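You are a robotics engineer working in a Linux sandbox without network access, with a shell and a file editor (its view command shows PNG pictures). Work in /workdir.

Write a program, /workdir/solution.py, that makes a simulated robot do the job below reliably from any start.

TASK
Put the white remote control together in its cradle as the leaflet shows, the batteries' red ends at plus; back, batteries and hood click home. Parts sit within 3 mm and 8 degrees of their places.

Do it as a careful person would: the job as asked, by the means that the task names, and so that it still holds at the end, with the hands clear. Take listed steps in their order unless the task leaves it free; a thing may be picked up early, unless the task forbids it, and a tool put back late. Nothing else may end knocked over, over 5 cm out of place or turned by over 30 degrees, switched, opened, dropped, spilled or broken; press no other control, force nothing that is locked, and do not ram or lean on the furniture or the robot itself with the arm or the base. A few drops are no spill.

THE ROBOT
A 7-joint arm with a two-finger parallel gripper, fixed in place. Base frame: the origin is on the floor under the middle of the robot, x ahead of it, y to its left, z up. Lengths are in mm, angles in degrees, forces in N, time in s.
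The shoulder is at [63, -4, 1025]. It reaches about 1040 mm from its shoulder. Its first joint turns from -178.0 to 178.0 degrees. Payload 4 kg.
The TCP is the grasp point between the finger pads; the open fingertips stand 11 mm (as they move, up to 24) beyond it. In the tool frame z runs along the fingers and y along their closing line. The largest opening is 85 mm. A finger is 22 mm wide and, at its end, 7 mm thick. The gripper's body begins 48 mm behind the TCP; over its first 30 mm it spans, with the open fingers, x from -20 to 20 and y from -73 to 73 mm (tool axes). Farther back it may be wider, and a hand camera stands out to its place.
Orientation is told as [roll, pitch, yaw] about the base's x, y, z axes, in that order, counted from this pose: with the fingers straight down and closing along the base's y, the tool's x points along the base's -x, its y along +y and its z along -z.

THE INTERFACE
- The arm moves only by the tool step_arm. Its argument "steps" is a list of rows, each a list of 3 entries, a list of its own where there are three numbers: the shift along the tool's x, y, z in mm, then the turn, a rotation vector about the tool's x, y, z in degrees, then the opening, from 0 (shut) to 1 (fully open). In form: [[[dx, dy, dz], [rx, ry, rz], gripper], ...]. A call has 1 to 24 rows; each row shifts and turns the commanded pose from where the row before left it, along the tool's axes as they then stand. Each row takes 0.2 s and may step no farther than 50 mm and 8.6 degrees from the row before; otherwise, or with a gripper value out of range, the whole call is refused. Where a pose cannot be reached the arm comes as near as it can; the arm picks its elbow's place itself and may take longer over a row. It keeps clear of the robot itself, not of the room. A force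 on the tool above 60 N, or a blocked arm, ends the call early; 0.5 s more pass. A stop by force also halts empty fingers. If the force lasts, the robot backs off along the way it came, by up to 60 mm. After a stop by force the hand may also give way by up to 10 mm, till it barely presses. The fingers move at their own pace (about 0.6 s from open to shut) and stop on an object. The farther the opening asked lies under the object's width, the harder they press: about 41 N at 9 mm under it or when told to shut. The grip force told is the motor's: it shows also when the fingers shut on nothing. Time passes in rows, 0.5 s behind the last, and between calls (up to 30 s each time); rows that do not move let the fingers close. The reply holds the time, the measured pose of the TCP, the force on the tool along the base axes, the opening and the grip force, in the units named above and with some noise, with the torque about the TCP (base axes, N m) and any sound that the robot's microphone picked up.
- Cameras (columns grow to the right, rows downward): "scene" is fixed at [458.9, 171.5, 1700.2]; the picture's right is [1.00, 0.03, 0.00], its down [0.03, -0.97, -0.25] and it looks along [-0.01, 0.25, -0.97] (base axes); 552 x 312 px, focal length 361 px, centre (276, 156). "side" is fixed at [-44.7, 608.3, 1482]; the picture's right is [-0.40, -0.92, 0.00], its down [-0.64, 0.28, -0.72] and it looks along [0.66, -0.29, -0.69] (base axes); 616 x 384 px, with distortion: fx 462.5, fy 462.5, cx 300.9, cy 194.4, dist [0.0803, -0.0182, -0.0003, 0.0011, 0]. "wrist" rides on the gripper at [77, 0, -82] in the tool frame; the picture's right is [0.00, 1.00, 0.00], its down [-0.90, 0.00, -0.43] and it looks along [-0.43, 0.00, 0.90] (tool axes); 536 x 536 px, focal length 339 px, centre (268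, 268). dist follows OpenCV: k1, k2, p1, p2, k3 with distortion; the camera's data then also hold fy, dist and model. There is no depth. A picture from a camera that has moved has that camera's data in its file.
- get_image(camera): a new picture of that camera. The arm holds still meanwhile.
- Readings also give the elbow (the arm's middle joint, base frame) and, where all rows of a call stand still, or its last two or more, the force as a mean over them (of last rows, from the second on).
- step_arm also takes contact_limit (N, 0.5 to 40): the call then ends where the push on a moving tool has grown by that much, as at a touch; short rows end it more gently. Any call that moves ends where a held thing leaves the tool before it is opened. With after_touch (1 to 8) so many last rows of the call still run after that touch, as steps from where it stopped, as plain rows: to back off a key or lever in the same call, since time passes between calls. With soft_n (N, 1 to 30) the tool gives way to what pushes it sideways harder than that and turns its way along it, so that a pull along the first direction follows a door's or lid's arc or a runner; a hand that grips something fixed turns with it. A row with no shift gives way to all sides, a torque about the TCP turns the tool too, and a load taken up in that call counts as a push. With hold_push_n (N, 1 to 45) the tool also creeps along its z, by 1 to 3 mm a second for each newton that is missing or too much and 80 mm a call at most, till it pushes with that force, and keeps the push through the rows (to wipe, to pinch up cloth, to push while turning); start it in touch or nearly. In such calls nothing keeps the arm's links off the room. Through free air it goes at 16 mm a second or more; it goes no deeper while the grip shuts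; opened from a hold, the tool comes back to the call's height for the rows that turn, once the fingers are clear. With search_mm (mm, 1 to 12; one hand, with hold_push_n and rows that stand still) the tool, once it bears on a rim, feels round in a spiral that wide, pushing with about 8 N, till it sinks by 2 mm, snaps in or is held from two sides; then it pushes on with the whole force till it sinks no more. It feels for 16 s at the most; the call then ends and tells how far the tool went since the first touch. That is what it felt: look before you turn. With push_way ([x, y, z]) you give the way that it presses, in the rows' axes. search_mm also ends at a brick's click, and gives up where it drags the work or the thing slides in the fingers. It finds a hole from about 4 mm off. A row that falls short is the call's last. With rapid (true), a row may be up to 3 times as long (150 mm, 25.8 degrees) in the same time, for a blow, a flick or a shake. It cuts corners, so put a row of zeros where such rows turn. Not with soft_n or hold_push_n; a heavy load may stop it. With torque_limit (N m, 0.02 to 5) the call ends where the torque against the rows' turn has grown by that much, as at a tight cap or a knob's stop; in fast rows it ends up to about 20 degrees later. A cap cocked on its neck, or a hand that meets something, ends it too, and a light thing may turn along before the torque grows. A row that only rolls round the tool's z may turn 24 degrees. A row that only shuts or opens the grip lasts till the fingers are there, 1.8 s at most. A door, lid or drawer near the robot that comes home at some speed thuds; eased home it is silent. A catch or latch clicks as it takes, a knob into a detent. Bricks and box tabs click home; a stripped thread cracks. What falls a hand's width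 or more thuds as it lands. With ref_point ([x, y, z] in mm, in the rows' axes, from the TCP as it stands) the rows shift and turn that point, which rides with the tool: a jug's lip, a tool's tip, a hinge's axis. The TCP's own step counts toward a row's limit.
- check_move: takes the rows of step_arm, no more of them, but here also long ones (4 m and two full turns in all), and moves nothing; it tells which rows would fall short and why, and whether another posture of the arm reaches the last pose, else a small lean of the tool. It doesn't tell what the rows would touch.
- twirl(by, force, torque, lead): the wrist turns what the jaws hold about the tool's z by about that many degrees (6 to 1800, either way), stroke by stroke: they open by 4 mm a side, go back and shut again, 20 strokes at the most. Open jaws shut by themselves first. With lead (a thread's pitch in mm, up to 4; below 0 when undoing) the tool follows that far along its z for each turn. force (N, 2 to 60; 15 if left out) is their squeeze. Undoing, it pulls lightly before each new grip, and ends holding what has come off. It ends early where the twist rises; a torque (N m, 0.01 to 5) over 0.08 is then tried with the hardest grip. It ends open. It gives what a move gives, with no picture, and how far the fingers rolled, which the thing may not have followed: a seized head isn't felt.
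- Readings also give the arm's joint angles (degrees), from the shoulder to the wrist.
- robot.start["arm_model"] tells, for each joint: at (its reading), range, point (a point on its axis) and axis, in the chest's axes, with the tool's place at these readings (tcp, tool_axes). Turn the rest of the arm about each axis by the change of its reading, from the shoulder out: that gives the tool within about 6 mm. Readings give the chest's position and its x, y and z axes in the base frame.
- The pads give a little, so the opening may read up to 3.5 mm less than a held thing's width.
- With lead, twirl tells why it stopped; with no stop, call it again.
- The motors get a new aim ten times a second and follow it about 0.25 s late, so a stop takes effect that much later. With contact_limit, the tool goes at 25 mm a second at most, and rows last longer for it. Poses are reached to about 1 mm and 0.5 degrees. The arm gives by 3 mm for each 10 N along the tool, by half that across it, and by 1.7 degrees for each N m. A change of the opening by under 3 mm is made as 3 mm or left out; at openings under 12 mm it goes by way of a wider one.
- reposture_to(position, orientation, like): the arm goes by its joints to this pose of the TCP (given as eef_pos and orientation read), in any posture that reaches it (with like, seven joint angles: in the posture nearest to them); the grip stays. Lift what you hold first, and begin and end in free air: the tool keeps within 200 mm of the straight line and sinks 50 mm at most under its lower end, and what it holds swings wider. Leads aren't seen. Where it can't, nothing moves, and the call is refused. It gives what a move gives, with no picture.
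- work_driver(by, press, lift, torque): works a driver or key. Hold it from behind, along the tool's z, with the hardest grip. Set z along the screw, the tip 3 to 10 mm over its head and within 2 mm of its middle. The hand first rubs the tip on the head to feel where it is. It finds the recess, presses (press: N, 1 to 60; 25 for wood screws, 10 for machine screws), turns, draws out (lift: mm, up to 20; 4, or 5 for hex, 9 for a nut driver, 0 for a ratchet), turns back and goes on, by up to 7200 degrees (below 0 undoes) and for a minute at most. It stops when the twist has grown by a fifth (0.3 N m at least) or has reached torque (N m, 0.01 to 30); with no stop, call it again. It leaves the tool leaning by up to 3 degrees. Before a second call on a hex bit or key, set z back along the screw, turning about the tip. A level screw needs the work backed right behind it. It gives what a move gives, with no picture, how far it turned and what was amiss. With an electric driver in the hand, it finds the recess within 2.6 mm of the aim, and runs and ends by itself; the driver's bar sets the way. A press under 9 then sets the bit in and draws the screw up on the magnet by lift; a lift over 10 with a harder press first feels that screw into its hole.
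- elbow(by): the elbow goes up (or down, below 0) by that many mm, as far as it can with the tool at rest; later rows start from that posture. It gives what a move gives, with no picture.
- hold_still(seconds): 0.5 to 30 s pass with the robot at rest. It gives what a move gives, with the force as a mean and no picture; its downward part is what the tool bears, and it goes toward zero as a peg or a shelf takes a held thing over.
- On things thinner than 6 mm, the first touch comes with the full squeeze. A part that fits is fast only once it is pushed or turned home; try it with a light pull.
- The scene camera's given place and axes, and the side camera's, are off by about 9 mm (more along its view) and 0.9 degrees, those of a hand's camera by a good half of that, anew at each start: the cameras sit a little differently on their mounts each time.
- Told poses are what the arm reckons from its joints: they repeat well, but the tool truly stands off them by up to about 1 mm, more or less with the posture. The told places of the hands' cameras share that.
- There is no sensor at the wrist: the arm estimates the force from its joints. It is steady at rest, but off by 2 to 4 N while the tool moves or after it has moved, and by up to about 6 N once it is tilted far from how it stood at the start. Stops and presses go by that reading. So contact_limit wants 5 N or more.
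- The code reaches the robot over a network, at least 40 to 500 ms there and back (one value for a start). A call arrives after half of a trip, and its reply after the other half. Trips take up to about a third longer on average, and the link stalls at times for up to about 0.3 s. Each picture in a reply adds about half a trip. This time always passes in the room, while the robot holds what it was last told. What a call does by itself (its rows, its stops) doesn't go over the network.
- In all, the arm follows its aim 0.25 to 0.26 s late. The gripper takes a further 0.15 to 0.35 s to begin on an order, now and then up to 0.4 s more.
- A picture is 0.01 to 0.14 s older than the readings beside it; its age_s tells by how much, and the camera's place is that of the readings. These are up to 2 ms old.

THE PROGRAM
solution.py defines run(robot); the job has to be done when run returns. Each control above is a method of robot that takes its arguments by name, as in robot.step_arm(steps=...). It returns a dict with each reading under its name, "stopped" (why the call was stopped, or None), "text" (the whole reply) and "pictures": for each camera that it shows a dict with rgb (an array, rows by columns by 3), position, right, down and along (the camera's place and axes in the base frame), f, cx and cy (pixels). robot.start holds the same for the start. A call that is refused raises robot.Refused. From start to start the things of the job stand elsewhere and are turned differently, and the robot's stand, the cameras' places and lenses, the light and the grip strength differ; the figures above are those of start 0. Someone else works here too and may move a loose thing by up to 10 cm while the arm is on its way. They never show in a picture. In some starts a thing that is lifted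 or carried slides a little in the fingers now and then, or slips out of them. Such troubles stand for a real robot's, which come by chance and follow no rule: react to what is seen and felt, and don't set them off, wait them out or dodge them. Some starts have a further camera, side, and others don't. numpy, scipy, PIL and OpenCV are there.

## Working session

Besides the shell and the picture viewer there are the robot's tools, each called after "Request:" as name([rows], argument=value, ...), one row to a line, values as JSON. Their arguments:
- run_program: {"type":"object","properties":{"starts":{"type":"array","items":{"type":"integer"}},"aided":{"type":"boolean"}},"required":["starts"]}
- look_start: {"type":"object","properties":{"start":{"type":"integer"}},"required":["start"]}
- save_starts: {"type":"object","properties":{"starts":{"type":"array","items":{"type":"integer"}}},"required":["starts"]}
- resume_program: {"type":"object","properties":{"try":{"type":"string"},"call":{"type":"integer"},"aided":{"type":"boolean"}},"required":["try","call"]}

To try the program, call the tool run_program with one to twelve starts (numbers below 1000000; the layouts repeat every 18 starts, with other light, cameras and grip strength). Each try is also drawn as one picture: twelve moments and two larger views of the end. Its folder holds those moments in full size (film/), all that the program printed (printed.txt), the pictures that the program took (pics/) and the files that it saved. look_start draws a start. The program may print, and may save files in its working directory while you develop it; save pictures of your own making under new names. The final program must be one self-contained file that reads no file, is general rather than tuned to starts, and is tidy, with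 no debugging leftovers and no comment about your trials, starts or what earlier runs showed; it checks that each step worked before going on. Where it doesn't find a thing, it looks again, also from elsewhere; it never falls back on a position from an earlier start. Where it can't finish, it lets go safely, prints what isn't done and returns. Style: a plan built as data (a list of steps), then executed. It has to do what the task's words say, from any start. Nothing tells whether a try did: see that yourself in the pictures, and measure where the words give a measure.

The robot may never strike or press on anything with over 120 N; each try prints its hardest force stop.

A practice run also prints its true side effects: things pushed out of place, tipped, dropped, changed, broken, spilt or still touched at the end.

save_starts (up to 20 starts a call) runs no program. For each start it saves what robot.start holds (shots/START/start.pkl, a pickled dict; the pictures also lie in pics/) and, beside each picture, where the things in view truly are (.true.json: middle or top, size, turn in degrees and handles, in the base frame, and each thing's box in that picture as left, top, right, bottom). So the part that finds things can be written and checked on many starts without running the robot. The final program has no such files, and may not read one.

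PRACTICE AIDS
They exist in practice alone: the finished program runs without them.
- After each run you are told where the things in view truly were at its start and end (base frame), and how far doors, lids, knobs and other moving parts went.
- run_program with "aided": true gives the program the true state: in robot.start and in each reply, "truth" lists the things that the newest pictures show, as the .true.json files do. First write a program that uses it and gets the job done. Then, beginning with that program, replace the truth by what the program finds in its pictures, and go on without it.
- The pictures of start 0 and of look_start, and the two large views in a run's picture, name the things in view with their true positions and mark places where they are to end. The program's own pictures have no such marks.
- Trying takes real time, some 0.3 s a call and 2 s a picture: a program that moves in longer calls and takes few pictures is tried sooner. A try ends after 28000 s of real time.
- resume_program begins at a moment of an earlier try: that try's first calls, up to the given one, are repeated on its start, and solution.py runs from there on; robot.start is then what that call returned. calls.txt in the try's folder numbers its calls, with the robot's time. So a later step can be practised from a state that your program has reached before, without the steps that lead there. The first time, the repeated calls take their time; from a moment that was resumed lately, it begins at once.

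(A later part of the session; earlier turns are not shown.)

```bash
cd /workdir && sed -n 1,330p solution.py
```

```text
"""Puts the remote control together in its cradle.

The wrist camera finds each part by its colours and measures it by its edges: on its stand,
in the fingers and in its seat. Lengths are in mm, angles in degrees, forces in N, and poses
are 4 x 4 matrices in the base frame.
"""
from contextlib import suppress
from dataclasses import dataclass, field
from functools import cached_property

import cv2
import numpy as np
from numpy.linalg import inv, norm
from scipy.ndimage import map_coordinates
from scipy.spatial.transform import Rotation


class Trouble(Exception):
    """A step did not work."""


class Slipped(Trouble):
    """The held part left the fingers."""


class Blocked(Trouble):
    """The held part does not go into its seat."""


class OutOfReach(Trouble):
    """The hand cannot get to where it is needed."""


class Lost(Trouble):
    """There is no use in trying again."""


# ---------------------------------------------------------------- poses

def frame(x=0.0, y=0.0, z=0.0, yaw=0.0, pitch=0.0, roll=0.0):
    pose = np.eye(4)
    pose[:3, :3] = Rotation.from_euler("xyz", [roll, pitch, yaw], degrees=True).as_matrix()
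    pose[:3, 3] = x, y, z
    return pose


def numbers(pose):
    """The arguments of frame() that give this pose."""
    return np.r_[pose[:3, 3], Rotation.from_matrix(pose[:3, :3]).as_euler("xyz", degrees=True)[::-1]]


def rotation_vector(pose):
    return Rotation.from_matrix(pose[:3, :3]).as_rotvec(degrees=True)


def apply(pose, points):
    return np.asarray(points, float) @ pose[:3, :3].T + pose[:3, 3]


def raised(pose, by):
    return frame(z=by) @ pose


def bearing(point):
    return np.degrees(np.arctan2(point[1], point[0]))


# ---------------------------------------------------------------- pictures

def ramp(value, zero, one):
    return np.clip((value - zero) / (one - zero), 0, 1)


def camera_pose(data):
    left, _, right = np.linalg.svd(np.column_stack([data["right"], data["down"], data["along"]]))
    pose = np.eye(4)
    pose[:3, :3], pose[:3, 3] = left @ right, data["position"]
    return pose


class Picture:
    """A picture with its camera's pose, as told and as corrected."""

    def __init__(self, data, correction=np.eye(4), blockers=()):
        self.rgb = cv2.GaussianBlur(np.float32(data["rgb"]), (0, 0), 0.7)
        self.told = camera_pose(data)
        self.camera = self.told @ correction
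        self.focal = data["f"], data.get("fy", data["f"])
        self.centre = data["cx"] - 0.5, data["cy"] - 0.5
        self.radial = np.r_[data.get("dist", []), 0, 0][:2]
        self.free = np.pad(np.ones(np.subtract(self.rgb.shape[:2], 6), np.uint8), 3)
        for corners in blockers:
            outline = np.column_stack(self.pixels(*apply(inv(self.camera), corners).T))
            cv2.fillConvexPoly(self.free, cv2.convexHull(np.int32(outline)), 0)

    def pixels(self, x, y, z):
        """Column and row of points given in the camera's axes."""
        z = np.maximum(z, 1)
        x, y = x / z, y / z
        if self.radial.any():
            square = np.minimum(x * x + y * y, 1.5)
            bulge = 1 + square * (self.radial[0] + square * self.radial[1])
            x, y = x * bulge, y * bulge
        return x * self.focal[0] + self.centre[0], y * self.focal[1] + self.centre[1]

    def project(self, pose, points):
        """Pixels of points of a thing whose pose is given in the camera's axes."""
        return np.column_stack(self.pixels(*apply(pose, points).T))

    def index(self, column, row):
        height, width = self.free.shape
        return np.int32(np.clip(row + 0.5, 0, height - 1)) * width + np.int32(np.clip(column + 0.5, 0, width - 1))

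    @cached_property
    def paints(self):
        """For each colour, how much each pixel has it."""
        red, green, blue = np.moveaxis(self.rgb + 4, 2, 0)
        warm, cool = np.log(red / green), np.log(blue / green)
        wood = ramp(warm, .14, .24) * ramp(warm, .62, .48) * ramp(cool, -.25, -.38) * ramp(cool, -1, -.8)
        weights = wood + 1e-4
        warm, cool = (hue - np.average(hue, weights=weights) for hue in (warm, cool))
        light = green / np.average(green, weights=weights)
        grey = ramp(warm, -.06, -.15) * ramp(warm, -.45, -.33) * ramp(cool, .17, .29) * ramp(cool, .8, .62)
        paints = {"wood": wood,
                  "white": grey * ramp(light, .5, .8),
                  "black": grey * ramp(light, 1.4, 1.0),
                  "ink": ramp(green / cv2.morphologyEx(green, cv2.MORPH_CLOSE, np.ones((15, 15))), .95, .82),
                  "dot": ramp(red / cv2.morphologyEx(red, cv2.MORPH_OPEN, np.ones((21, 21))), 1.15, 1.45),
                  "green": ramp(warm, -.25, -.45) * ramp(cool, .5, .3),
                  "blue": ramp(cool, .45, .62) * ramp(warm, -.2, -.33),
                  "yellow": ramp(cool, -.3, -.7) * ramp(warm, .45, .25),
                  "red": ramp(warm, .25, .6)}
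        return {name: cv2.GaussianBlur(np.float32(paint), (0, 0), 1.0) for name, paint in paints.items()}

    @cached_property
    def contrasts(self):
        """For each colour, a mix of the channels that falls where that colour ends."""
        mixes = {"white": (0, 0, 1), "light": (.4, .3, .3), "black": (-1, 0, 0), "green": (-.5, 1, -.5),
                 "blue": (-.6, 0, .6), "yellow": (0, .4, -.8), "red": (.6, -.87, 0), "ink": (0, -1, 0)}
        return {name: self.rgb @ np.float32(mix) for name, mix in mixes.items()}


# ---------------------------------------------------------------- shapes
# A patch is (colour, weight, points); a weight below 0 asks for anything but that colour.
# An edge is a function that takes the eye's place in the part's axes and gives
# (colour, points, directions along the edge, directions out of the colour).

def area(x0, x1, y0, y1, z=0.0, step=6.0):
    xs, ys = (np.linspace(a, b, int(np.ceil(abs(b - a) / step)) + 1) for a, b in ((x0, x1), (y0, y1)))
    return np.array([(x, y, z) for x in xs for y in ys])


def border(x0, x1, y, z=0.0, step=7.0):
    points = area(x0, x1, -y, y, z, step)
    return points[np.isin(points[:, 0], (x0, x1)) | (np.abs(points[:, 1]) == y)]


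def circle(x, y, radius, z=0.0, count=12):
    turn = (np.arange(count) + 0.25) * 2 * np.pi / count
    return np.column_stack([x + radius * np.cos(turn), y + radius * np.sin(turn), np.full(count, z)])


def flat_edge(colour, points, outward, wall):
    """The edge of a level face. Where its wall faces the eye, the wall's foot stands in for it;
    with a wall of None that stretch is left out."""
    along = np.cross([0, 0, 1], outward)

    def seen(eye):
        facing = ((eye - points) * outward).sum(1) > 0.03 * norm(eye - points, axis=1)
        keep = ~facing | (wall is not None)
        shown = points - np.outer(facing, [0, 0, wall or 0])
        return colour, shown[keep], along[keep], outward[keep]
    return seen


def box_edge(colour, x0, x1, y, z=0.0, wall=None, sides="-+LR", corner=3.0, step=3.0, at=0.0):
    """Sides of a rectangle: - and + are its ends, L and R its flanks."""
    stretches = {"-": (area(x0, x0, corner - y, y - corner, z, step), (-1, 0, 0)),
                 "+": (area(x1, x1, corner - y, y - corner, z, step), (1, 0, 0)),
                 "L": (area(x0 + corner, x1 - corner, y, y, z, step), (0, 1, 0)),
                 "R": (area(x0 + corner, x1 - corner, -y, -y, z, step), (0, -1, 0))}
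    points = np.vstack([stretches[side][0] for side in sides]) + [0, at, 0]
    outward = np.vstack([np.tile(stretches[side][1], (len(stretches[side][0]), 1)) for side in sides])
    return flat_edge(colour, points, outward, wall)


def round_edge(colour, centres, radius, z=0.0, wall=None, hole=False, count=12):
    points = np.vstack([circle(x, y, radius, z, count) for x, y in centres])
    outward = np.tile(circle(0, 0, -1 if hole else 1, 0, count), (len(centres), 1))
    return flat_edge(colour, points, outward, wall)


def upright_edge(colour, x, y, depth):
    """The two upright edges of a box that the eye sees against what lies behind."""
    def seen(eye):
        corners = np.array([(a, b, 0) for a in (-x, x) for b in (-y, y)])
        across = np.cross([0, 0, 1], -eye) / (norm(eye[:2]) + 1e-6)
        order = np.argsort(corners @ across)
        drops = np.outer(np.linspace(1.5, depth, 5), [0, 0, -1])
        points = np.vstack([corners[order[0]] + drops, corners[order[-1]] + drops])
        keep = np.full(10, norm(eye[:2]) > 0.25 * eye[2])
        return colour, points[keep], np.tile([0, 0, 1], (10, 1))[keep], np.outer([-1] * 5 + [1] * 5, across)[keep]
    return seen


def rod_flanks(colour, x0, x1, radius):
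    """The outline of a stretch of a rod that lies along x."""
    def seen(eye):
        across = np.array([0, eye[2], -eye[1]]) / norm(eye[1:])
        axis = area(x0, x1, 0, 0, step=2.0)
        outward = np.repeat([across, -across], len(axis), axis=0)
        return colour, np.tile(axis, (2, 1)) + radius * outward, np.tile([1, 0, 0], (len(outward), 1)), outward
    return seen


def rod_band(colour, x, radius, way):
    """The visible arc of a ring round that rod; the colour ends towards this way along x."""
    def seen(eye):
        turn = np.arctan2(eye[1], eye[2]) + np.linspace(-0.8, 0.8, 9)
        radial = np.column_stack([0 * turn, np.sin(turn), np.cos(turn)])
        return colour, radial * radius + [x, 0, 0], np.cross([1, 0, 0], radial), np.tile([way, 0, 0], (9, 1))
    return seen


@dataclass
class Shape:
    patches: list
    edges: list = field(default_factory=list)


# ---------------------------------------------------------------- finding and measuring

def spread(*offsets):
    """Poses for all combinations of these values of x, y, z, yaw, pitch and roll."""
    offsets += (0,) * (6 - len(offsets))
    table = np.stack(np.meshgrid(*map(np.atleast_1d, offsets)), -1).reshape(-1, 6)
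    poses = np.tile(np.eye(4), (len(table), 1, 1))
    poses[:, :3, :3] = Rotation.from_euler("xyz", table[:, :2:-1], degrees=True).as_matrix()
    poses[:, :3, 3] = table[:, :3]
    return poses


def span(half, step):
    return np.arange(-(half // step), half // step + 1) * float(step)


def likeness(patches, pictures, poses):
    """How well the colours fit the patches at each of the poses, from 0 to 1."""
    scores = np.ones(len(poses))
    for colour, weight, points in patches:
        total, count = np.zeros((2, len(poses)))
        for picture in pictures:
            local = np.float32(inv(picture.camera)[:3] @ poses)
            places = local[:, :, :3] @ np.float32(points.T) + local[:, :, 3:]
            index = picture.index(*picture.pixels(*np.moveaxis(places, 1, 0)))
            free, paint = picture.free.ravel()[index], picture.paints[colour].ravel()[index]
            total += ((paint if weight > 0 else 1 - paint) * free).sum(1)
            count += free.sum(1)
        unseen = np.maximum(0.6 * len(points) - count, 0)
        scores *= (0.05 + 0.95 * (total + 0.3 * unseen) / (count + unseen)) ** abs(weight)
    return scores


def search(shape, pictures, places, turns, steps, count=8):
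    """The best few of the places, turned in these ways and improved with steps that shrink.
    Gives pairs of likeness and pose, the best first."""
    colour, _, points = shape.patches[0]
    middle = points[np.argsort(norm(points - points.mean(0), axis=1))[:1]]
    poses = np.concatenate([(places @ turn)[likeness([(colour, 1, middle)], pictures, places @ turn) > 0.4]
                            for turn in turns])
    scores = np.concatenate([likeness(shape.patches, pictures, poses[first:first + 4000])
                             for first in range(0, len(poses) + 1, 4000)])
    results = []
    while len(results) < count and scores.max(initial=0) > 0:
        pose = poses[scores.argmax()]
        scores[(norm(poses[:, :3, 3] - pose[:3, 3], axis=1) < 12) & (poses[:, :3, 0] @ pose[:3, 0] > 0.9)] = 0
        for scale in (1, 1, 0.7, 0.5, 0.35, 0.25):
            near = pose @ spread(*(np.array([0, -1, 1]) * step * scale if step else 0 for step in steps))
            fits = likeness(shape.patches, pictures, near)
            pose = near[fits.argmax()]
        results.append((fits.max(), pose))
    return sorted(results, key=lambda entry: -entry[0])


@dataclass
class Matches:
    """Points on a shape's edges, and where the edges lie in a picture."""
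    picture: Picture
    points: np.ndarray
    pixels: np.ndarray
    normals: np.ndarray
    groups: np.ndarray
    sought: int

    def misses(self, pose):
        return ((self.picture.project(pose, self.points) - self.pixels) * self.normals).sum(1)


def match_edges(shape, picture, pose, reach):
    """Looks for the edges within reach (pixels) of where the pose (camera's axes) puts them."""
    offsets = np.arange(-reach - 1, reach + 1.1, 0.5)
    found, sought = [], 0
    for group, edge in enumerate(shape.edges):
        colour, points, along, outward = edge(inv(pose)[:3, 3])
        here = picture.project(pose, points)
        normals = (picture.project(pose, points + 0.1 * along) - here)[:, ::-1] * [1, -1]
        normals /= norm(normals, axis=1, keepdims=True) + 1e-9
        normals *= np.sign(((picture.project(pose, points + 0.1 * outward) - here) * normals).sum(1))[:, None]
        line = here[:, None] + normals[:, None] * offsets[:, None]
        values = map_coordinates(picture.contrasts[colour], [line[..., 1], line[..., 0]], order=1, mode="nearest")
        fall = values[:, :-2] - values[:, 2:]
        before, peak, after = fall[:, :-2], fall[:, 1:-1], fall[:, 2:]
        merit = np.sqrt(np.abs(peak)) * ((peak >= before) & (peak > after) & (peak > 2.5))
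        best = (merit * np.exp(-0.5 * (offsets[2:-2] / reach) ** 2)).argmax(1)
        pick = np.arange(len(points)), best
        shift = 0.25 * (before - after)[pick] / np.minimum((before + after - 2 * peak)[pick], -1e-6)
        free = picture.free.ravel()[picture.index(*here.T)] > 0
        good = free & (merit[pick] > 0)
        pixels = here + normals * (offsets[2:-2][best] + shift)[:, None]
        found.append((points[good], pixels[good], normals[good], np.full(good.sum(), group)))
        sought += free.sum()
    return Matches(picture, *map(np.concatenate, zip(*found)), sought)


def adjust(matches, pose, slack, mount_slack, start):
    """Robust least squares. The unknowns: the pose's change, the camera mount's, how much each
    edge has swollen by blur, and a small shift for each picture. Gives them and the misses."""
    swellings = len(start) - 12 - 3 * len(matches)
    sigmas = np.r_[slack, mount_slack, [0.3] * swellings, [0.15 * (len(matches) > 1)] * 3 * len(matches)]
    loose = np.flatnonzero(sigmas)
```

```bash
cd /workdir && sed -n 330,760p solution.py
```

```text
    loose = np.flatnonzero(sigmas)

    def misses(values):
        thing, mount = pose @ frame(*values[:6]), frame(*values[6:12])
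        shifts = values[12 + swellings:].reshape(-1, 3)
        local = [inv(m.picture.camera @ mount) @ thing + np.pad(shift[:, None], ((0, 1), (3, 0)))
                 for m, shift in zip(matches, shifts)]
        return np.concatenate([m.misses(place) + values[12 + m.groups] for m, place in zip(matches, local)])

    values = start.copy()
    for width in (3, 1.5, 0.8, 0.5, 0.4, 0.4):
        miss = misses(values)
        slopes = np.column_stack([(misses(values + step) - miss) * 1e3 for step in 1e-3 * np.eye(len(values))[loose]])
        weighted = slopes.T / (0.5 ** 2 * (1 + (miss / width) ** 2))
        prior = sigmas[loose] ** -2.0
        values[loose] -= np.linalg.solve(weighted @ slopes + np.diag(prior), weighted @ miss + prior * values[loose])
    return values, misses(values)


def measure(shape, pictures, pose, slack, reaches=(6, 3, 2)):
    """Fits the pose, within its slack, to the edges. Gives it, and the share of them that fit."""
    values = np.zeros(12 + len(shape.edges) + 3 * len(pictures))
    for reach in reaches:
        matches = [match_edges(shape, p, inv(p.camera) @ pose @ frame(*values[:6]), reach) for p in pictures]
        values, miss = adjust(matches, pose, slack, np.zeros(6), values)
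    return pose @ frame(*values[:6]), (np.abs(miss) < 0.8).sum() / max(sum(m.sought for m in matches), 12)


# ---------------------------------------------------------------- the arm

DOWN = np.diag([-1.0, 1.0, -1.0, 1.0])
OPEN = 85.0
TOUCH = 6.0     # the force that counts as a touch
FIRM = 48.0     # the most with which a part is pressed home
# The front corners of the gripper's body and of its camera, in the tool frame.
BODY = [(x, y, z) for x, half, z in ((-20, 73, -48), (20, 73, -48), (95, 25, -65)) for y in (-half, half)]


def tip_length(gap):
    """How far the fingertips stand beyond the TCP at this opening."""
    return float(np.interp(gap, [0, 10, 20, 32, 39, 48, 60, 72, 85],
                           [23.7, 23.8, 23.6, 22.8, 22.2, 21.0, 18.7, 15.5, 10.9]))


def hand_boxes(gap):
    """Corners, in the tool frame, of boxes that cover the fingers and their links."""
    inner, tip = gap / 2 - 0.2, tip_length(gap)
    boxes = [[(11.5, inner, inner + 7.5, tip), (11.5, inner, inner + 9, tip - 38)],
             [(8, inner + 6, inner + 12, tip - 8), (14, inner + 6, inner + 22, tip - 44)],
             [(15, inner + 6, inner + 32, tip - 42), (20, 0, 80, -58)]]
    return [np.array([(front * x, side * y, z) for x, *ys, z in box for y in ys for front in (-1, 1)])
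            for box in boxes for side in (-1, 1)]


def swept(width):
    """Points, in the tool frame, that the fingers sweep as they shut on a thing this wide."""
    sole = area(-11.5, 11.5, width / 2 + 0.5, width / 2 + 11, tip_length(width), 2.4)
    finger = np.vstack([sole] + [sole[np.abs(sole[:, 0]) > 11] - [0, 0, up] for up in range(4, 30, 4)])
    return np.vstack([finger, finger * [1, -1, 1]])


def lowest_tip(tool, gap):
    """The height of the fingertips' lowest corner."""
    return apply(tool, [(x, y, tip_length(gap)) for x in (-11, 11) for y in (-gap / 2, gap / 2)])[:, 2].min()


class Arm:
    """Moves the tool to poses; keeps the commanded pose, to which the rows add, as `aim`."""

    def __init__(self, robot):
        self.robot, self.snapped = robot, False
        self.read(robot.start)
        self.aim, self.opening = self.pose.copy(), min(self.gap, OPEN)
        model = robot.start["arm_model"]
        joints = np.array(model["point"])
        self.shoulder = np.add(robot.start["chest position"], [*joints[0, :2], joints[1, 2]])
        self.reach = norm(joints[3] - joints[1]) + norm(joints[5] - joints[3]) - 10
        self.hand = norm(joints[5] - model["tcp"])

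    def read(self, reply):
        self.pose = frame(*reply["eef_pos"], *reply["orientation"][::-1]) @ DOWN
        self.force = np.array(reply["force"], float)
        self.gap, self.stopped, self.text = reply["finger_gap"], reply["stopped"], reply["text"]
        self.snapped |= "heard: snap" in self.text

    def send(self, rows, **options):
        try:
            self.read(self.robot.step_arm(steps=rows, **options))
        except self.robot.Refused as refusal:
            self.aim = self.pose.copy()
            raise Trouble(f"a move was refused ({refusal})") from refusal
        if "left the tool" in self.text:
            self.aim = self.pose.copy()
            raise Slipped("the part slipped out of the fingers")

    def straighten(self):
        """Changes to the posture with the elbow up if the shoulder or the wrist starts bent backwards."""
        joints, heading = self.robot.start["joint angles"], bearing(self.pose[:3, 3] - self.shoulder)
        if min(joints[1], joints[5]) > 0:
            return
        for swing, rise in ((0, 50), (20, 50), (-20, 50), (0, 150)):
            position = apply(frame(z=rise, yaw=swing), self.pose[:3, 3]).tolist()
            with suppress(self.robot.Refused):
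                self.read(self.robot.reposture_to(position=position, orientation=[0, 0, heading + swing - 90],
                                                  like=[heading + swing, 15, 0, 85, 0, 80, 90]))
                self.aim = self.pose.copy()
                return

    def wrist_turn(self, pose):
        """The last joint's angle from its stop, roughly."""
        return (numbers(pose @ DOWN)[3] - bearing(pose[:3, 3] - self.shoulder)) % 360

    def reaches(self, pose):
        stretch = norm(apply(pose, [0, 0, -self.hand]) - self.shoulder)
        return 250 < stretch < self.reach and 20 < self.wrist_turn(pose) < 340

    def drawn_in(self, pose):
        """The pose, brought nearer to the shoulder if the arm is too short for it."""
        wrist = apply(pose, [0, 0, -self.hand]) - self.shoulder
        share = np.sqrt(max((self.reach + 4) ** 2 - wrist[2] ** 2, 0)) / norm(wrist[:2])
        return frame(*wrist[:2] * min(share - 1, 0)) @ pose

    def way(self, here, goal, stride, turn):
        """Poses from here to the goal, turning the way that keeps the wrist off its stop."""
        start, end = numbers(here @ DOWN), numbers(goal @ DOWN)
        swing = bearing(goal[:3, 3] - self.shoulder) - bearing(here[:3, 3] - self.shoulder)
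        end[3] = start[3] + self.wrist_turn(goal) - self.wrist_turn(here) + (swing + 180) % 360 - 180
        count = int(np.ceil(max(norm((end - start)[:3]) / stride, np.abs(end - start)[3:].sum() / turn, 1)))
        return [self.drawn_in(frame(*(start + (end - start) * k / count)) @ DOWN) for k in range(1, count + 1)]

    def rows(self, goals, stride, turn):
        """The rows that lead from the aim through the goals, and the pose at which they end."""
        rows, here = [], self.aim
        for goal in goals:
            for pose in self.way(here, goal, stride, turn):
                step, here = inv(here) @ pose, pose
                rows.append([step[:3, 3].tolist(), rotation_vector(step).tolist(), self.opening / OPEN])
        return rows, here

    def can_move(self, *goals):
        return "fall short" not in self.robot.check_move(steps=self.rows(goals, 300, 30)[0][:24])["text"]

    def move(self, *goals, stride=40.0, pressing=False, **options):
        """Goes through the goals in turn; tells whether it got to the last one unstopped."""
        rows, self.aim = self.rows(goals, stride, 8.4)
        for first in range(0, len(rows), 24):
            self.send(rows[first:first + 24], **options)
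            if self.stopped:
                break
        if self.stopped and "as much as was asked" in self.stopped:
            self.aim[2, 3] = self.pose[2, 3]
        elif self.stopped or "out of reach" in self.text:
            self.aim = self.pose.copy()
            raise Trouble("the arm did not get there: " + (self.stopped or "out of reach"))
        elif not pressing and abs(self.force[2]) < TOUCH:
            # The commanded pose drifts from the sum of the rows; in free air the reading tells where it is.
            error = numbers(inv(self.aim) @ self.pose)
            self.aim = self.aim @ frame(*error * [0.3, 0.3, 0.3, 0.1, 0.1, 0.1])
        return not self.stopped

    def travel(self, goal, height, stride=40.0):
        """Rises until the TCP is at this height, crosses over and comes down to the goal.
        Where the straight way would meet the robot's body, it goes round a corner."""
        up, over = (raised(pose, max(0.0, height - pose[2, 3])) for pose in (self.aim, goal))
        x, y, _ = (over - up)[:3, 3]
        for corner in (up, frame(x=x) @ up, frame(y=y) @ up):
            route = [self.aim, up, corner, over, goal]
            route = [pose for last, pose in zip(route, route[1:]) if pose is over or norm(pose - last) > 0.01]
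            if self.can_move(*route):
                for pose in route:
                    self.move(pose, stride=stride)
                return
        raise OutOfReach("the arm finds no way there")

    def land(self, goal, probes, within):
        """Comes down on the goal again and again until the probes (tool frame) are that near."""
        twist = np.eye(4)
        for attempt in range(14):
            self.move(raised(goal, 2.0) @ twist, goal, stride=10)
            miss = apply(self.pose, probes) - apply(goal, probes)
            if np.abs(miss).max() < within + 0.015 * attempt:
                return
            turn = numbers(inv(self.pose) @ goal)[3:]
            twist = frame(0, 0, 0, *np.where(np.abs(turn) > 0.15, 0.9 * np.sign(turn), 0))

    def lower(self, by):
        """Feels its way down by that much at most; tells whether it touched."""
        stopped = not self.move(raised(self.aim, -by), stride=1.2, pressing=True, contact_limit=TOUCH)
        if self.pose[2, 3] - self.aim[2, 3] > 1.6:
            self.move(raised(self.aim, self.pose[2, 3] - self.aim[2, 3]), pressing=True)
            return True
        return stopped

    def push(self):
        """Presses down step by step until a snap is heard or the push is firm, giving way
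        to what pushes it aside, and eases off."""
        start, bias = self.aim.copy(), self.force.copy()
        for _ in range(20):
            last = self.snapped or self.force[2] - bias[2] > FIRM
            aside = np.clip(0.15 * (self.force - bias)[:2], -1, 1)
            self.move(frame(*aside, -2) @ self.aim, pressing=True)
            if last:
                break
        self.move(raised(start, self.pose[2, 3] - start[2, 3]), stride=8, pressing=True)

    def stay(self, rows):
        self.send([[[0, 0, 0], [0, 0, 0], self.opening / OPEN]] * rows)

    def grip(self, opening):
        self.opening = float(np.clip(opening, 0, OPEN))
        self.stay(1)


# ---------------------------------------------------------------- the parts
# Each has x along its length and z up, with z = 0 on its top face (the shell: on its floor;
# a battery: on its axis). The fingers close along y.

KEYS = [(x, y) for x in (-21, -7, 7, 23) for y in (-12.5, 0, 12.5) if (x, y) != (23, 0)]
KEY_HOLES = [(x + 47, y) for x, y in KEYS]


def spots(centres, z=0.0):
    return np.array([(x, y, z) for x, y in centres])


def plus_mark(y):
    return [box_edge("ink", -43, -36.9, 0.68, -7.5, 0, "LR", 0.7, 5, y),
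            box_edge("ink", -40.65, -39.25, 3, -7.5, 0, "-+", 0.7, 5, y)]


BOARD = Shape([("wood", 1, np.vstack([border(-243, 243, 123, step=30), area(-200, 200, -10, 10, step=50)])),
               ("wood", -1, border(-257, 257, 137, step=30))])
SHELL = Shape([("white", 1, area(-76, -24, -14, 14, step=13)), ("white", 1, area(19, 61, -6, 6, step=14)),
               ("white", 1, border(-84, 84, 22, 5, 10)), ("white", -1, border(-90, 90, 28, 5, 10)),
               ("white", -1, circle(-5, 0, 9)), ("white", -.3, spots(KEY_HOLES))],
              [round_edge("light", KEY_HOLES, 4.05, hole=True),
               round_edge("light", [(-5, 0)], 13.2, hole=True, count=36),
               box_edge("white", -86, 86, 24, 7, sides="-LR", corner=6, step=5)])
RIM = Shape([("white", 1, border(-85, 85, 23, step=10)), ("white", -1, border(-90, 90, 28, step=10))],
            [box_edge("white", -86, 86, 24, sides="-LR", corner=6, step=2.5),
             *(box_edge("white", -86, 86, 2.5, sides="+", corner=0, step=1, at=y) for y in (-16, 16))])
ROCKER = Shape([("blue", 1, np.vstack([circle(0, 0, 0, count=1), circle(0, 0, 14.5, count=20)])),
                ("blue", -1, circle(0, 0, 18, -1, 20))],
               [round_edge("blue", [(0, 0)], 15.95, wall=2.4, count=48)])
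MAT = Shape([("black", 1, np.vstack([border(-28, 28, 17.5), area(-14, 14, -6, 6, step=14)])),
             ("black", -.4, border(-32, 32, 21.5, -1)), ("red", .15, spots([(23, -12.5)])),
             ("dot", .7, spots(KEYS)), ("dot", -.5, area(-14, 14, -12.5, 12.5, step=14))],
            [round_edge("black", KEYS, 2.82, wall=0, hole=True, count=8)])
CIRCUIT = Shape([("green", 1.5, np.vstack([border(-49, 49, 17.5), spots([(-12, 0)])])),
                 ("green", -1.5, border(-54, 54, 22, -1)), ("green", -1, area(-1, 5, -2, 2, 2, 2)),
                 ("green", -.4, np.vstack([spots([(-13.7, -15), (-13.7, 15)]), spots([(-36, 5), (49, 0)], 3)]))],
                [box_edge("green", -51.2, 51.1, 19.4, wall=1.4, corner=2),
                 round_edge("green", [(-13.7, -15), (-13.7, 15)], 2.5, wall=1.4, hole=True)])
WINDOW = Shape([("red", 1, np.vstack([area(-11, 11, 0, 0, z, 3) for z in (-0.5, -3)])),
                ("red", -2, border(-15.5, 15.5, 6, 0, 4))],
               [box_edge("red", -12.8, 12.8, 1.15, sides="LR", corner=1.5, step=1.5),
                box_edge("red", -12.8, 12.8, 1.15, sides="-+", corner=0.6, step=0.3),
                upright_edge("red", 12.8, 1.15, 6)])
PANE = Shape([("red", 1, area(-11, 11, -4.5, 4.5, step=3)), ("red", -2, border(-16, 16, 9, -1, 4))],
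             [box_edge("red", -12.8, 12.8, 5.75, wall=1.8, corner=1.5, step=1.5)])
BACK = Shape([("white", 2, area(-28, 84, -22, 22, step=16)), ("white", 1, border(-84, -40, 22, -9.2)),
              ("white", -2, border(-90, 90, 29, -6, 9)),
              ("white", -.25, spots([(-40, -16.2), (-40, 17)], -7.5))],
             [box_edge("white", -32.8, 86.2, 24.1, sides="+LR", corner=6, step=4),
              box_edge("white", -86.1, -32.8, 24.2, -9.2, sides="-LR", corner=6, step=4),
              *plus_mark(-16.15), *plus_mark(17.05)])
BATTERY = Shape([("yellow", 1, area(-19, 9, -3, 3, 2, 3)), ("red", .5, area(13.5, 18.5, -2.5, 2.5, 2, 2.5)),
                 ("yellow", -2, border(-25, 14, 7.5, 0, 5))],
                [rod_flanks("yellow", -19, 9, 4.85), rod_flanks("red", 13, 19, 5),
                 rod_band("red", 11.2, 5.25, -1), rod_band("yellow", -20.9, 5.25, -1), rod_band("red", 20.5, 5.25, 1)])
HOOD = Shape([("white", 3, area(-23, 24, -22, 22, step=8)), ("white", -3, border(-31, 31, 29, -3)),
              ("ink", -1, area(-20, 6, -8, 8, step=4)), ("ink", .3, area(12, 21, -8, 8, step=3))],
             [box_edge("white", -25.65, 25.7, 24, corner=6),
              *(box_edge("ink", x - 0.57, x + 0.57, 9.5, wall=0, sides="-+", corner=1.5)
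                for x in (12.05, 15.05, 18.05, 21.05))])

# ---------------------------------------------------------------- the plan
# Places are in the site's frame: on the board's top under the middle of the shell,
# x towards the window end, y towards the leaflet.

FLOOR, RIM_HEIGHT = 13.6, 20.6
BOARD_MIDDLE = (0, -45, 10)
SURVEYS = [BOARD_MIDDLE, (200, -45, 10), (-200, -45, 10)]
PERCH = (93.3, 0, 24.6)     # where a window that has tipped over is stood up, on the cradle's end
CLEARING = (122, -44, 2.4)  # a free spot on the board
TIPPING = (-205, -45)       # a free spot where a rocker that lies on its back is turned over
FLANGE, BOSS_HEIGHT, BOSS_WIDTH = 2.4, 3.6, 25.6    # the rocker's disc and the key under it
BOARD_HEIGHT, BOARD_THICKNESS = 775.0, 35.0

# The board, the stands in line with the shell, the shell with its pins, and the cradle:
# x from and to, y from and to, top.
FIXTURES = [(-250, 250, -175, 85, 0), (134, 146, -5, 15, 13), (-218, -212, -10, 20, 12), (-158, -152, -10, 20, 12),
            (-86, 86, -24, 24, FLOOR), (-86, 86, -24.5, -21.5, RIM_HEIGHT), (-86, 86, 21.5, 24.5, RIM_HEIGHT),
            (-86.5, -83.5, -24, 24, RIM_HEIGHT), (79, 86.5, -24, 24, RIM_HEIGHT),
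            (10, 14, -17, -13, 22), (10, 14, 13, 17, 22),
            (-95, -86, -32, 32, 18.6), (-95, -66, -32, -24, 18.6), (-95, -66, 24, 32, 18.6),
            (86, 95, -32, 32, 18.6), (66, 95, -32, -24, 18.6), (66, 95, 24, 32, 18.6), (-12, 12, 24, 32, 18.6)]


@dataclass
class Part:
    name: str
    shape: Shape
    length: float
    width: float
    rest: float             # its height on its stand
    depth: float            # how far below it the fingertips go
    squeeze: float          # how far under its width the fingers are told to shut
    hold: float = 0.0       # where along it they take it
    lean: float = 0.0       # the pitch with which they take it; it goes into its seat tilted back by as much
    leeway: float = 10.0    # held farther than this from there, it cannot be fitted
    symmetry: float = 360   # the turn after which it looks the same
    turns: float = 180      # the turn from one way of taking it to the next
    merit: float = 0.1      # the least with which it counts as seen
    rolls: bool = False     # it is round about its length
    flat: bool = False      # it can be dragged into its seat
    fallen: object = None   # the part that it is when it has tipped over

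    @property
    def forms(self):
        return [self, self.fallen] if self.fallen else [self]

    @property
    def ends(self):
        return np.array([(-self.length / 2, 0, 0), (self.length / 2, 0, 0)])

    @property
    def corners(self):
        return np.vstack([self.ends + [0, side * self.width / 2, 0] for side in (-1, 1)])


@dataclass
class Step:
    part: Part
    seat: tuple             # x, y, z, yaw
    carry: float            # its height on the way
    entry: float            # its height just before it can meet the seat
    tips: float = 0.0       # the fingertips stay above this until then
    ahead: float = 0.0      # it comes down that far ahead of its seat, to pass what stands up there
    inside: float = None    # lowered, it must get below this; without, it is let go at the entry
    press: str = None       # "held" in the fingers, or let go and with their "tips"
    fills: tuple = None     # the box that it adds to the fixtures


@dataclass
class Sighting:
    form: Part
    pose: np.ndarray
    quality: float          # the share of its edges that fit
    merit: float            # that, times the likeness of its colours


@dataclass
class Grasp:
    cost: float
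    tool: np.ndarray
    pose: np.ndarray        # the part's
    width: float
    depth: float
    usual: bool             # the part can be fitted from it


CELL = Part("battery", BATTERY, 44, 10.4, rest=11.2, depth=3.8, squeeze=6, turns=90, rolls=True)
PLAN = [
    Step(Part("rocker", ROCKER, 32, 32, rest=14.35, depth=3.5, squeeze=4, symmetry=0, turns=30, flat=True),
         seat=(-5, 0, 16, -90), carry=36, entry=21.5, inside=18.6, fills=(-21, 11, -16, 16, 16.3)),
    Step(Part("key mat", MAT, 60, 39, rest=14.4, depth=3.5, squeeze=4, leeway=25, turns=90, flat=True),
         seat=(47, 0, 16.3, 0), carry=36, entry=22, tips=21.2, fills=(17, 77, -20, 20, 16.3)),
    Step(Part("circuit board", CIRCUIT, 102, 39, rest=13.4, depth=5.1, squeeze=5, hold=30, lean=5, flat=True),
         seat=(25.7, 0, 17.8, 0), carry=36, entry=26.5, inside=25, fills=(-25, 77, -20, 20, 17.8)),
    Step(Part("window", WINDOW, 25.6, 2.4, rest=19.6, depth=4.8, squeeze=2.4, symmetry=180, turns=90, merit=0.5,
              fallen=Part("window", PANE, 25.6, 12, rest=8, depth=2.2, squeeze=4, symmetry=180, turns=90)),
         seat=(82.3, 0, 25.7, -90), carry=44, entry=33.8, inside=29.5, fills=(81, 84, -13, 13, 25.7)),
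    Step(Part("back", BACK, 172, 48, rest=20.1, depth=7, squeeze=9, hold=10, leeway=30),
         seat=(0, 0, 31.1, 0), carry=47, entry=38, ahead=0.8, inside=33.2, press="held",
         fills=(-33, 86, -24, 24, 31.1)),
    Step(CELL, seat=(-57.5, -7.1, 24, 0), carry=45, entry=31.5, press="tips", fills=(-80, -35, -12, -2, 29)),
    Step(CELL, seat=(-57.5, 7.1, 24, 0), carry=45, entry=31.5, tips=29.3, press="tips", fills=(-80, -35, 2, 12, 29)),
    Step(Part("hood", HOOD, 51.4, 48, rest=14.25, depth=5.7, squeeze=9, turns=90),
         seat=(-60.4, 0, 31.4, 0), carry=48, entry=38, inside=33.6, press="held"),
]

# Views of the shell: the spot looked at, the hand's yaw and pitch, and the camera's distance.
CALIBRATION_VIEWS = [((25, 0, FLOOR), -90, 10, 220), ((25, 0, FLOOR), -180, 0, 170),
                     ((-35, 0, FLOOR), -90, 0, 160), ((75, 0, FLOOR), -90, 0, 160),
                     ((25, 0, FLOOR), 0, 22, 160), ((25, 0, FLOOR), 0, -12, 175), ((25, 0, FLOOR), 0, 0, 150)]
LEANS = sorted(((pitch, roll) for pitch in span(40, 5) for roll in span(40, 5)), key=lambda lean: np.hypot(*lean))


# ---------------------------------------------------------------- the job

def ways_to_take(part):
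    """Tuples of cost, turn, hold, pitch, roll, width and whether it is a usual way; the cheapest first."""
    ways = []
    for turn in np.arange(0, 360, part.turns):
        across = bool(part.symmetry and turn % 180)
        length, width = (part.width, part.length) if across else (part.length, part.width)
        sense = round(np.cos(np.radians(turn)))
        for hold in span(max(length / 2 - 7, 7.5), 2.5):
            aside = abs(hold - sense * part.hold)
            usual = not across and aside <= part.leeway
            cost = 0.1 * aside + bool(turn) + 4 * (not usual)
            for lean in span(24, 2):
                leans = [(sense * part.lean + lean, 0)] + [(0, lean)] * (part.rolls and not across)
                ways += [(cost + 0.3 * abs(lean), turn, hold, pitch, roll, width, usual) for pitch, roll in leans]
    return sorted(ways)


def cheapest(grasps):
    if not any(grasps):
        raise Lost("the fingers cannot get at it")
    return min(filter(None, grasps), key=lambda grasp: grasp.cost)


def recognise(part, pictures, guess, places):
    """Looks for the part near the guess and the places; it counts as tilted only where that fits clearly better."""
    spins, rocks = bool(part.symmetry), not part.rolls
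    pose, quality = measure(part.shape, pictures, guess, (3, 3, 3, 4 * spins, 2, 2 * rocks))
    for tilt in (0, 15, 45):
        step, rise, lean, margin = (4, 7, 10, 0.07) if tilt else (0, 3, 2, 0)
        turns = spread(0, 0, 0, span(8 * spins, 4), span(tilt, 15), span(tilt * rocks, 15))
        for _, fit in search(part.shape, pictures, places, turns, (2, 2, 2, 2 * spins, step, step * rocks), 1):
            for _ in range(2):
                fit, share = measure(part.shape, pictures, fit, (3, 3, rise, 4 * spins, lean, lean * rocks))
            if share > quality + margin:
                pose, quality = fit, share
        if quality > 0.9:
            break
    return Sighting(part, pose, quality, quality * likeness(part.shape.patches, pictures, pose[None])[0])
```

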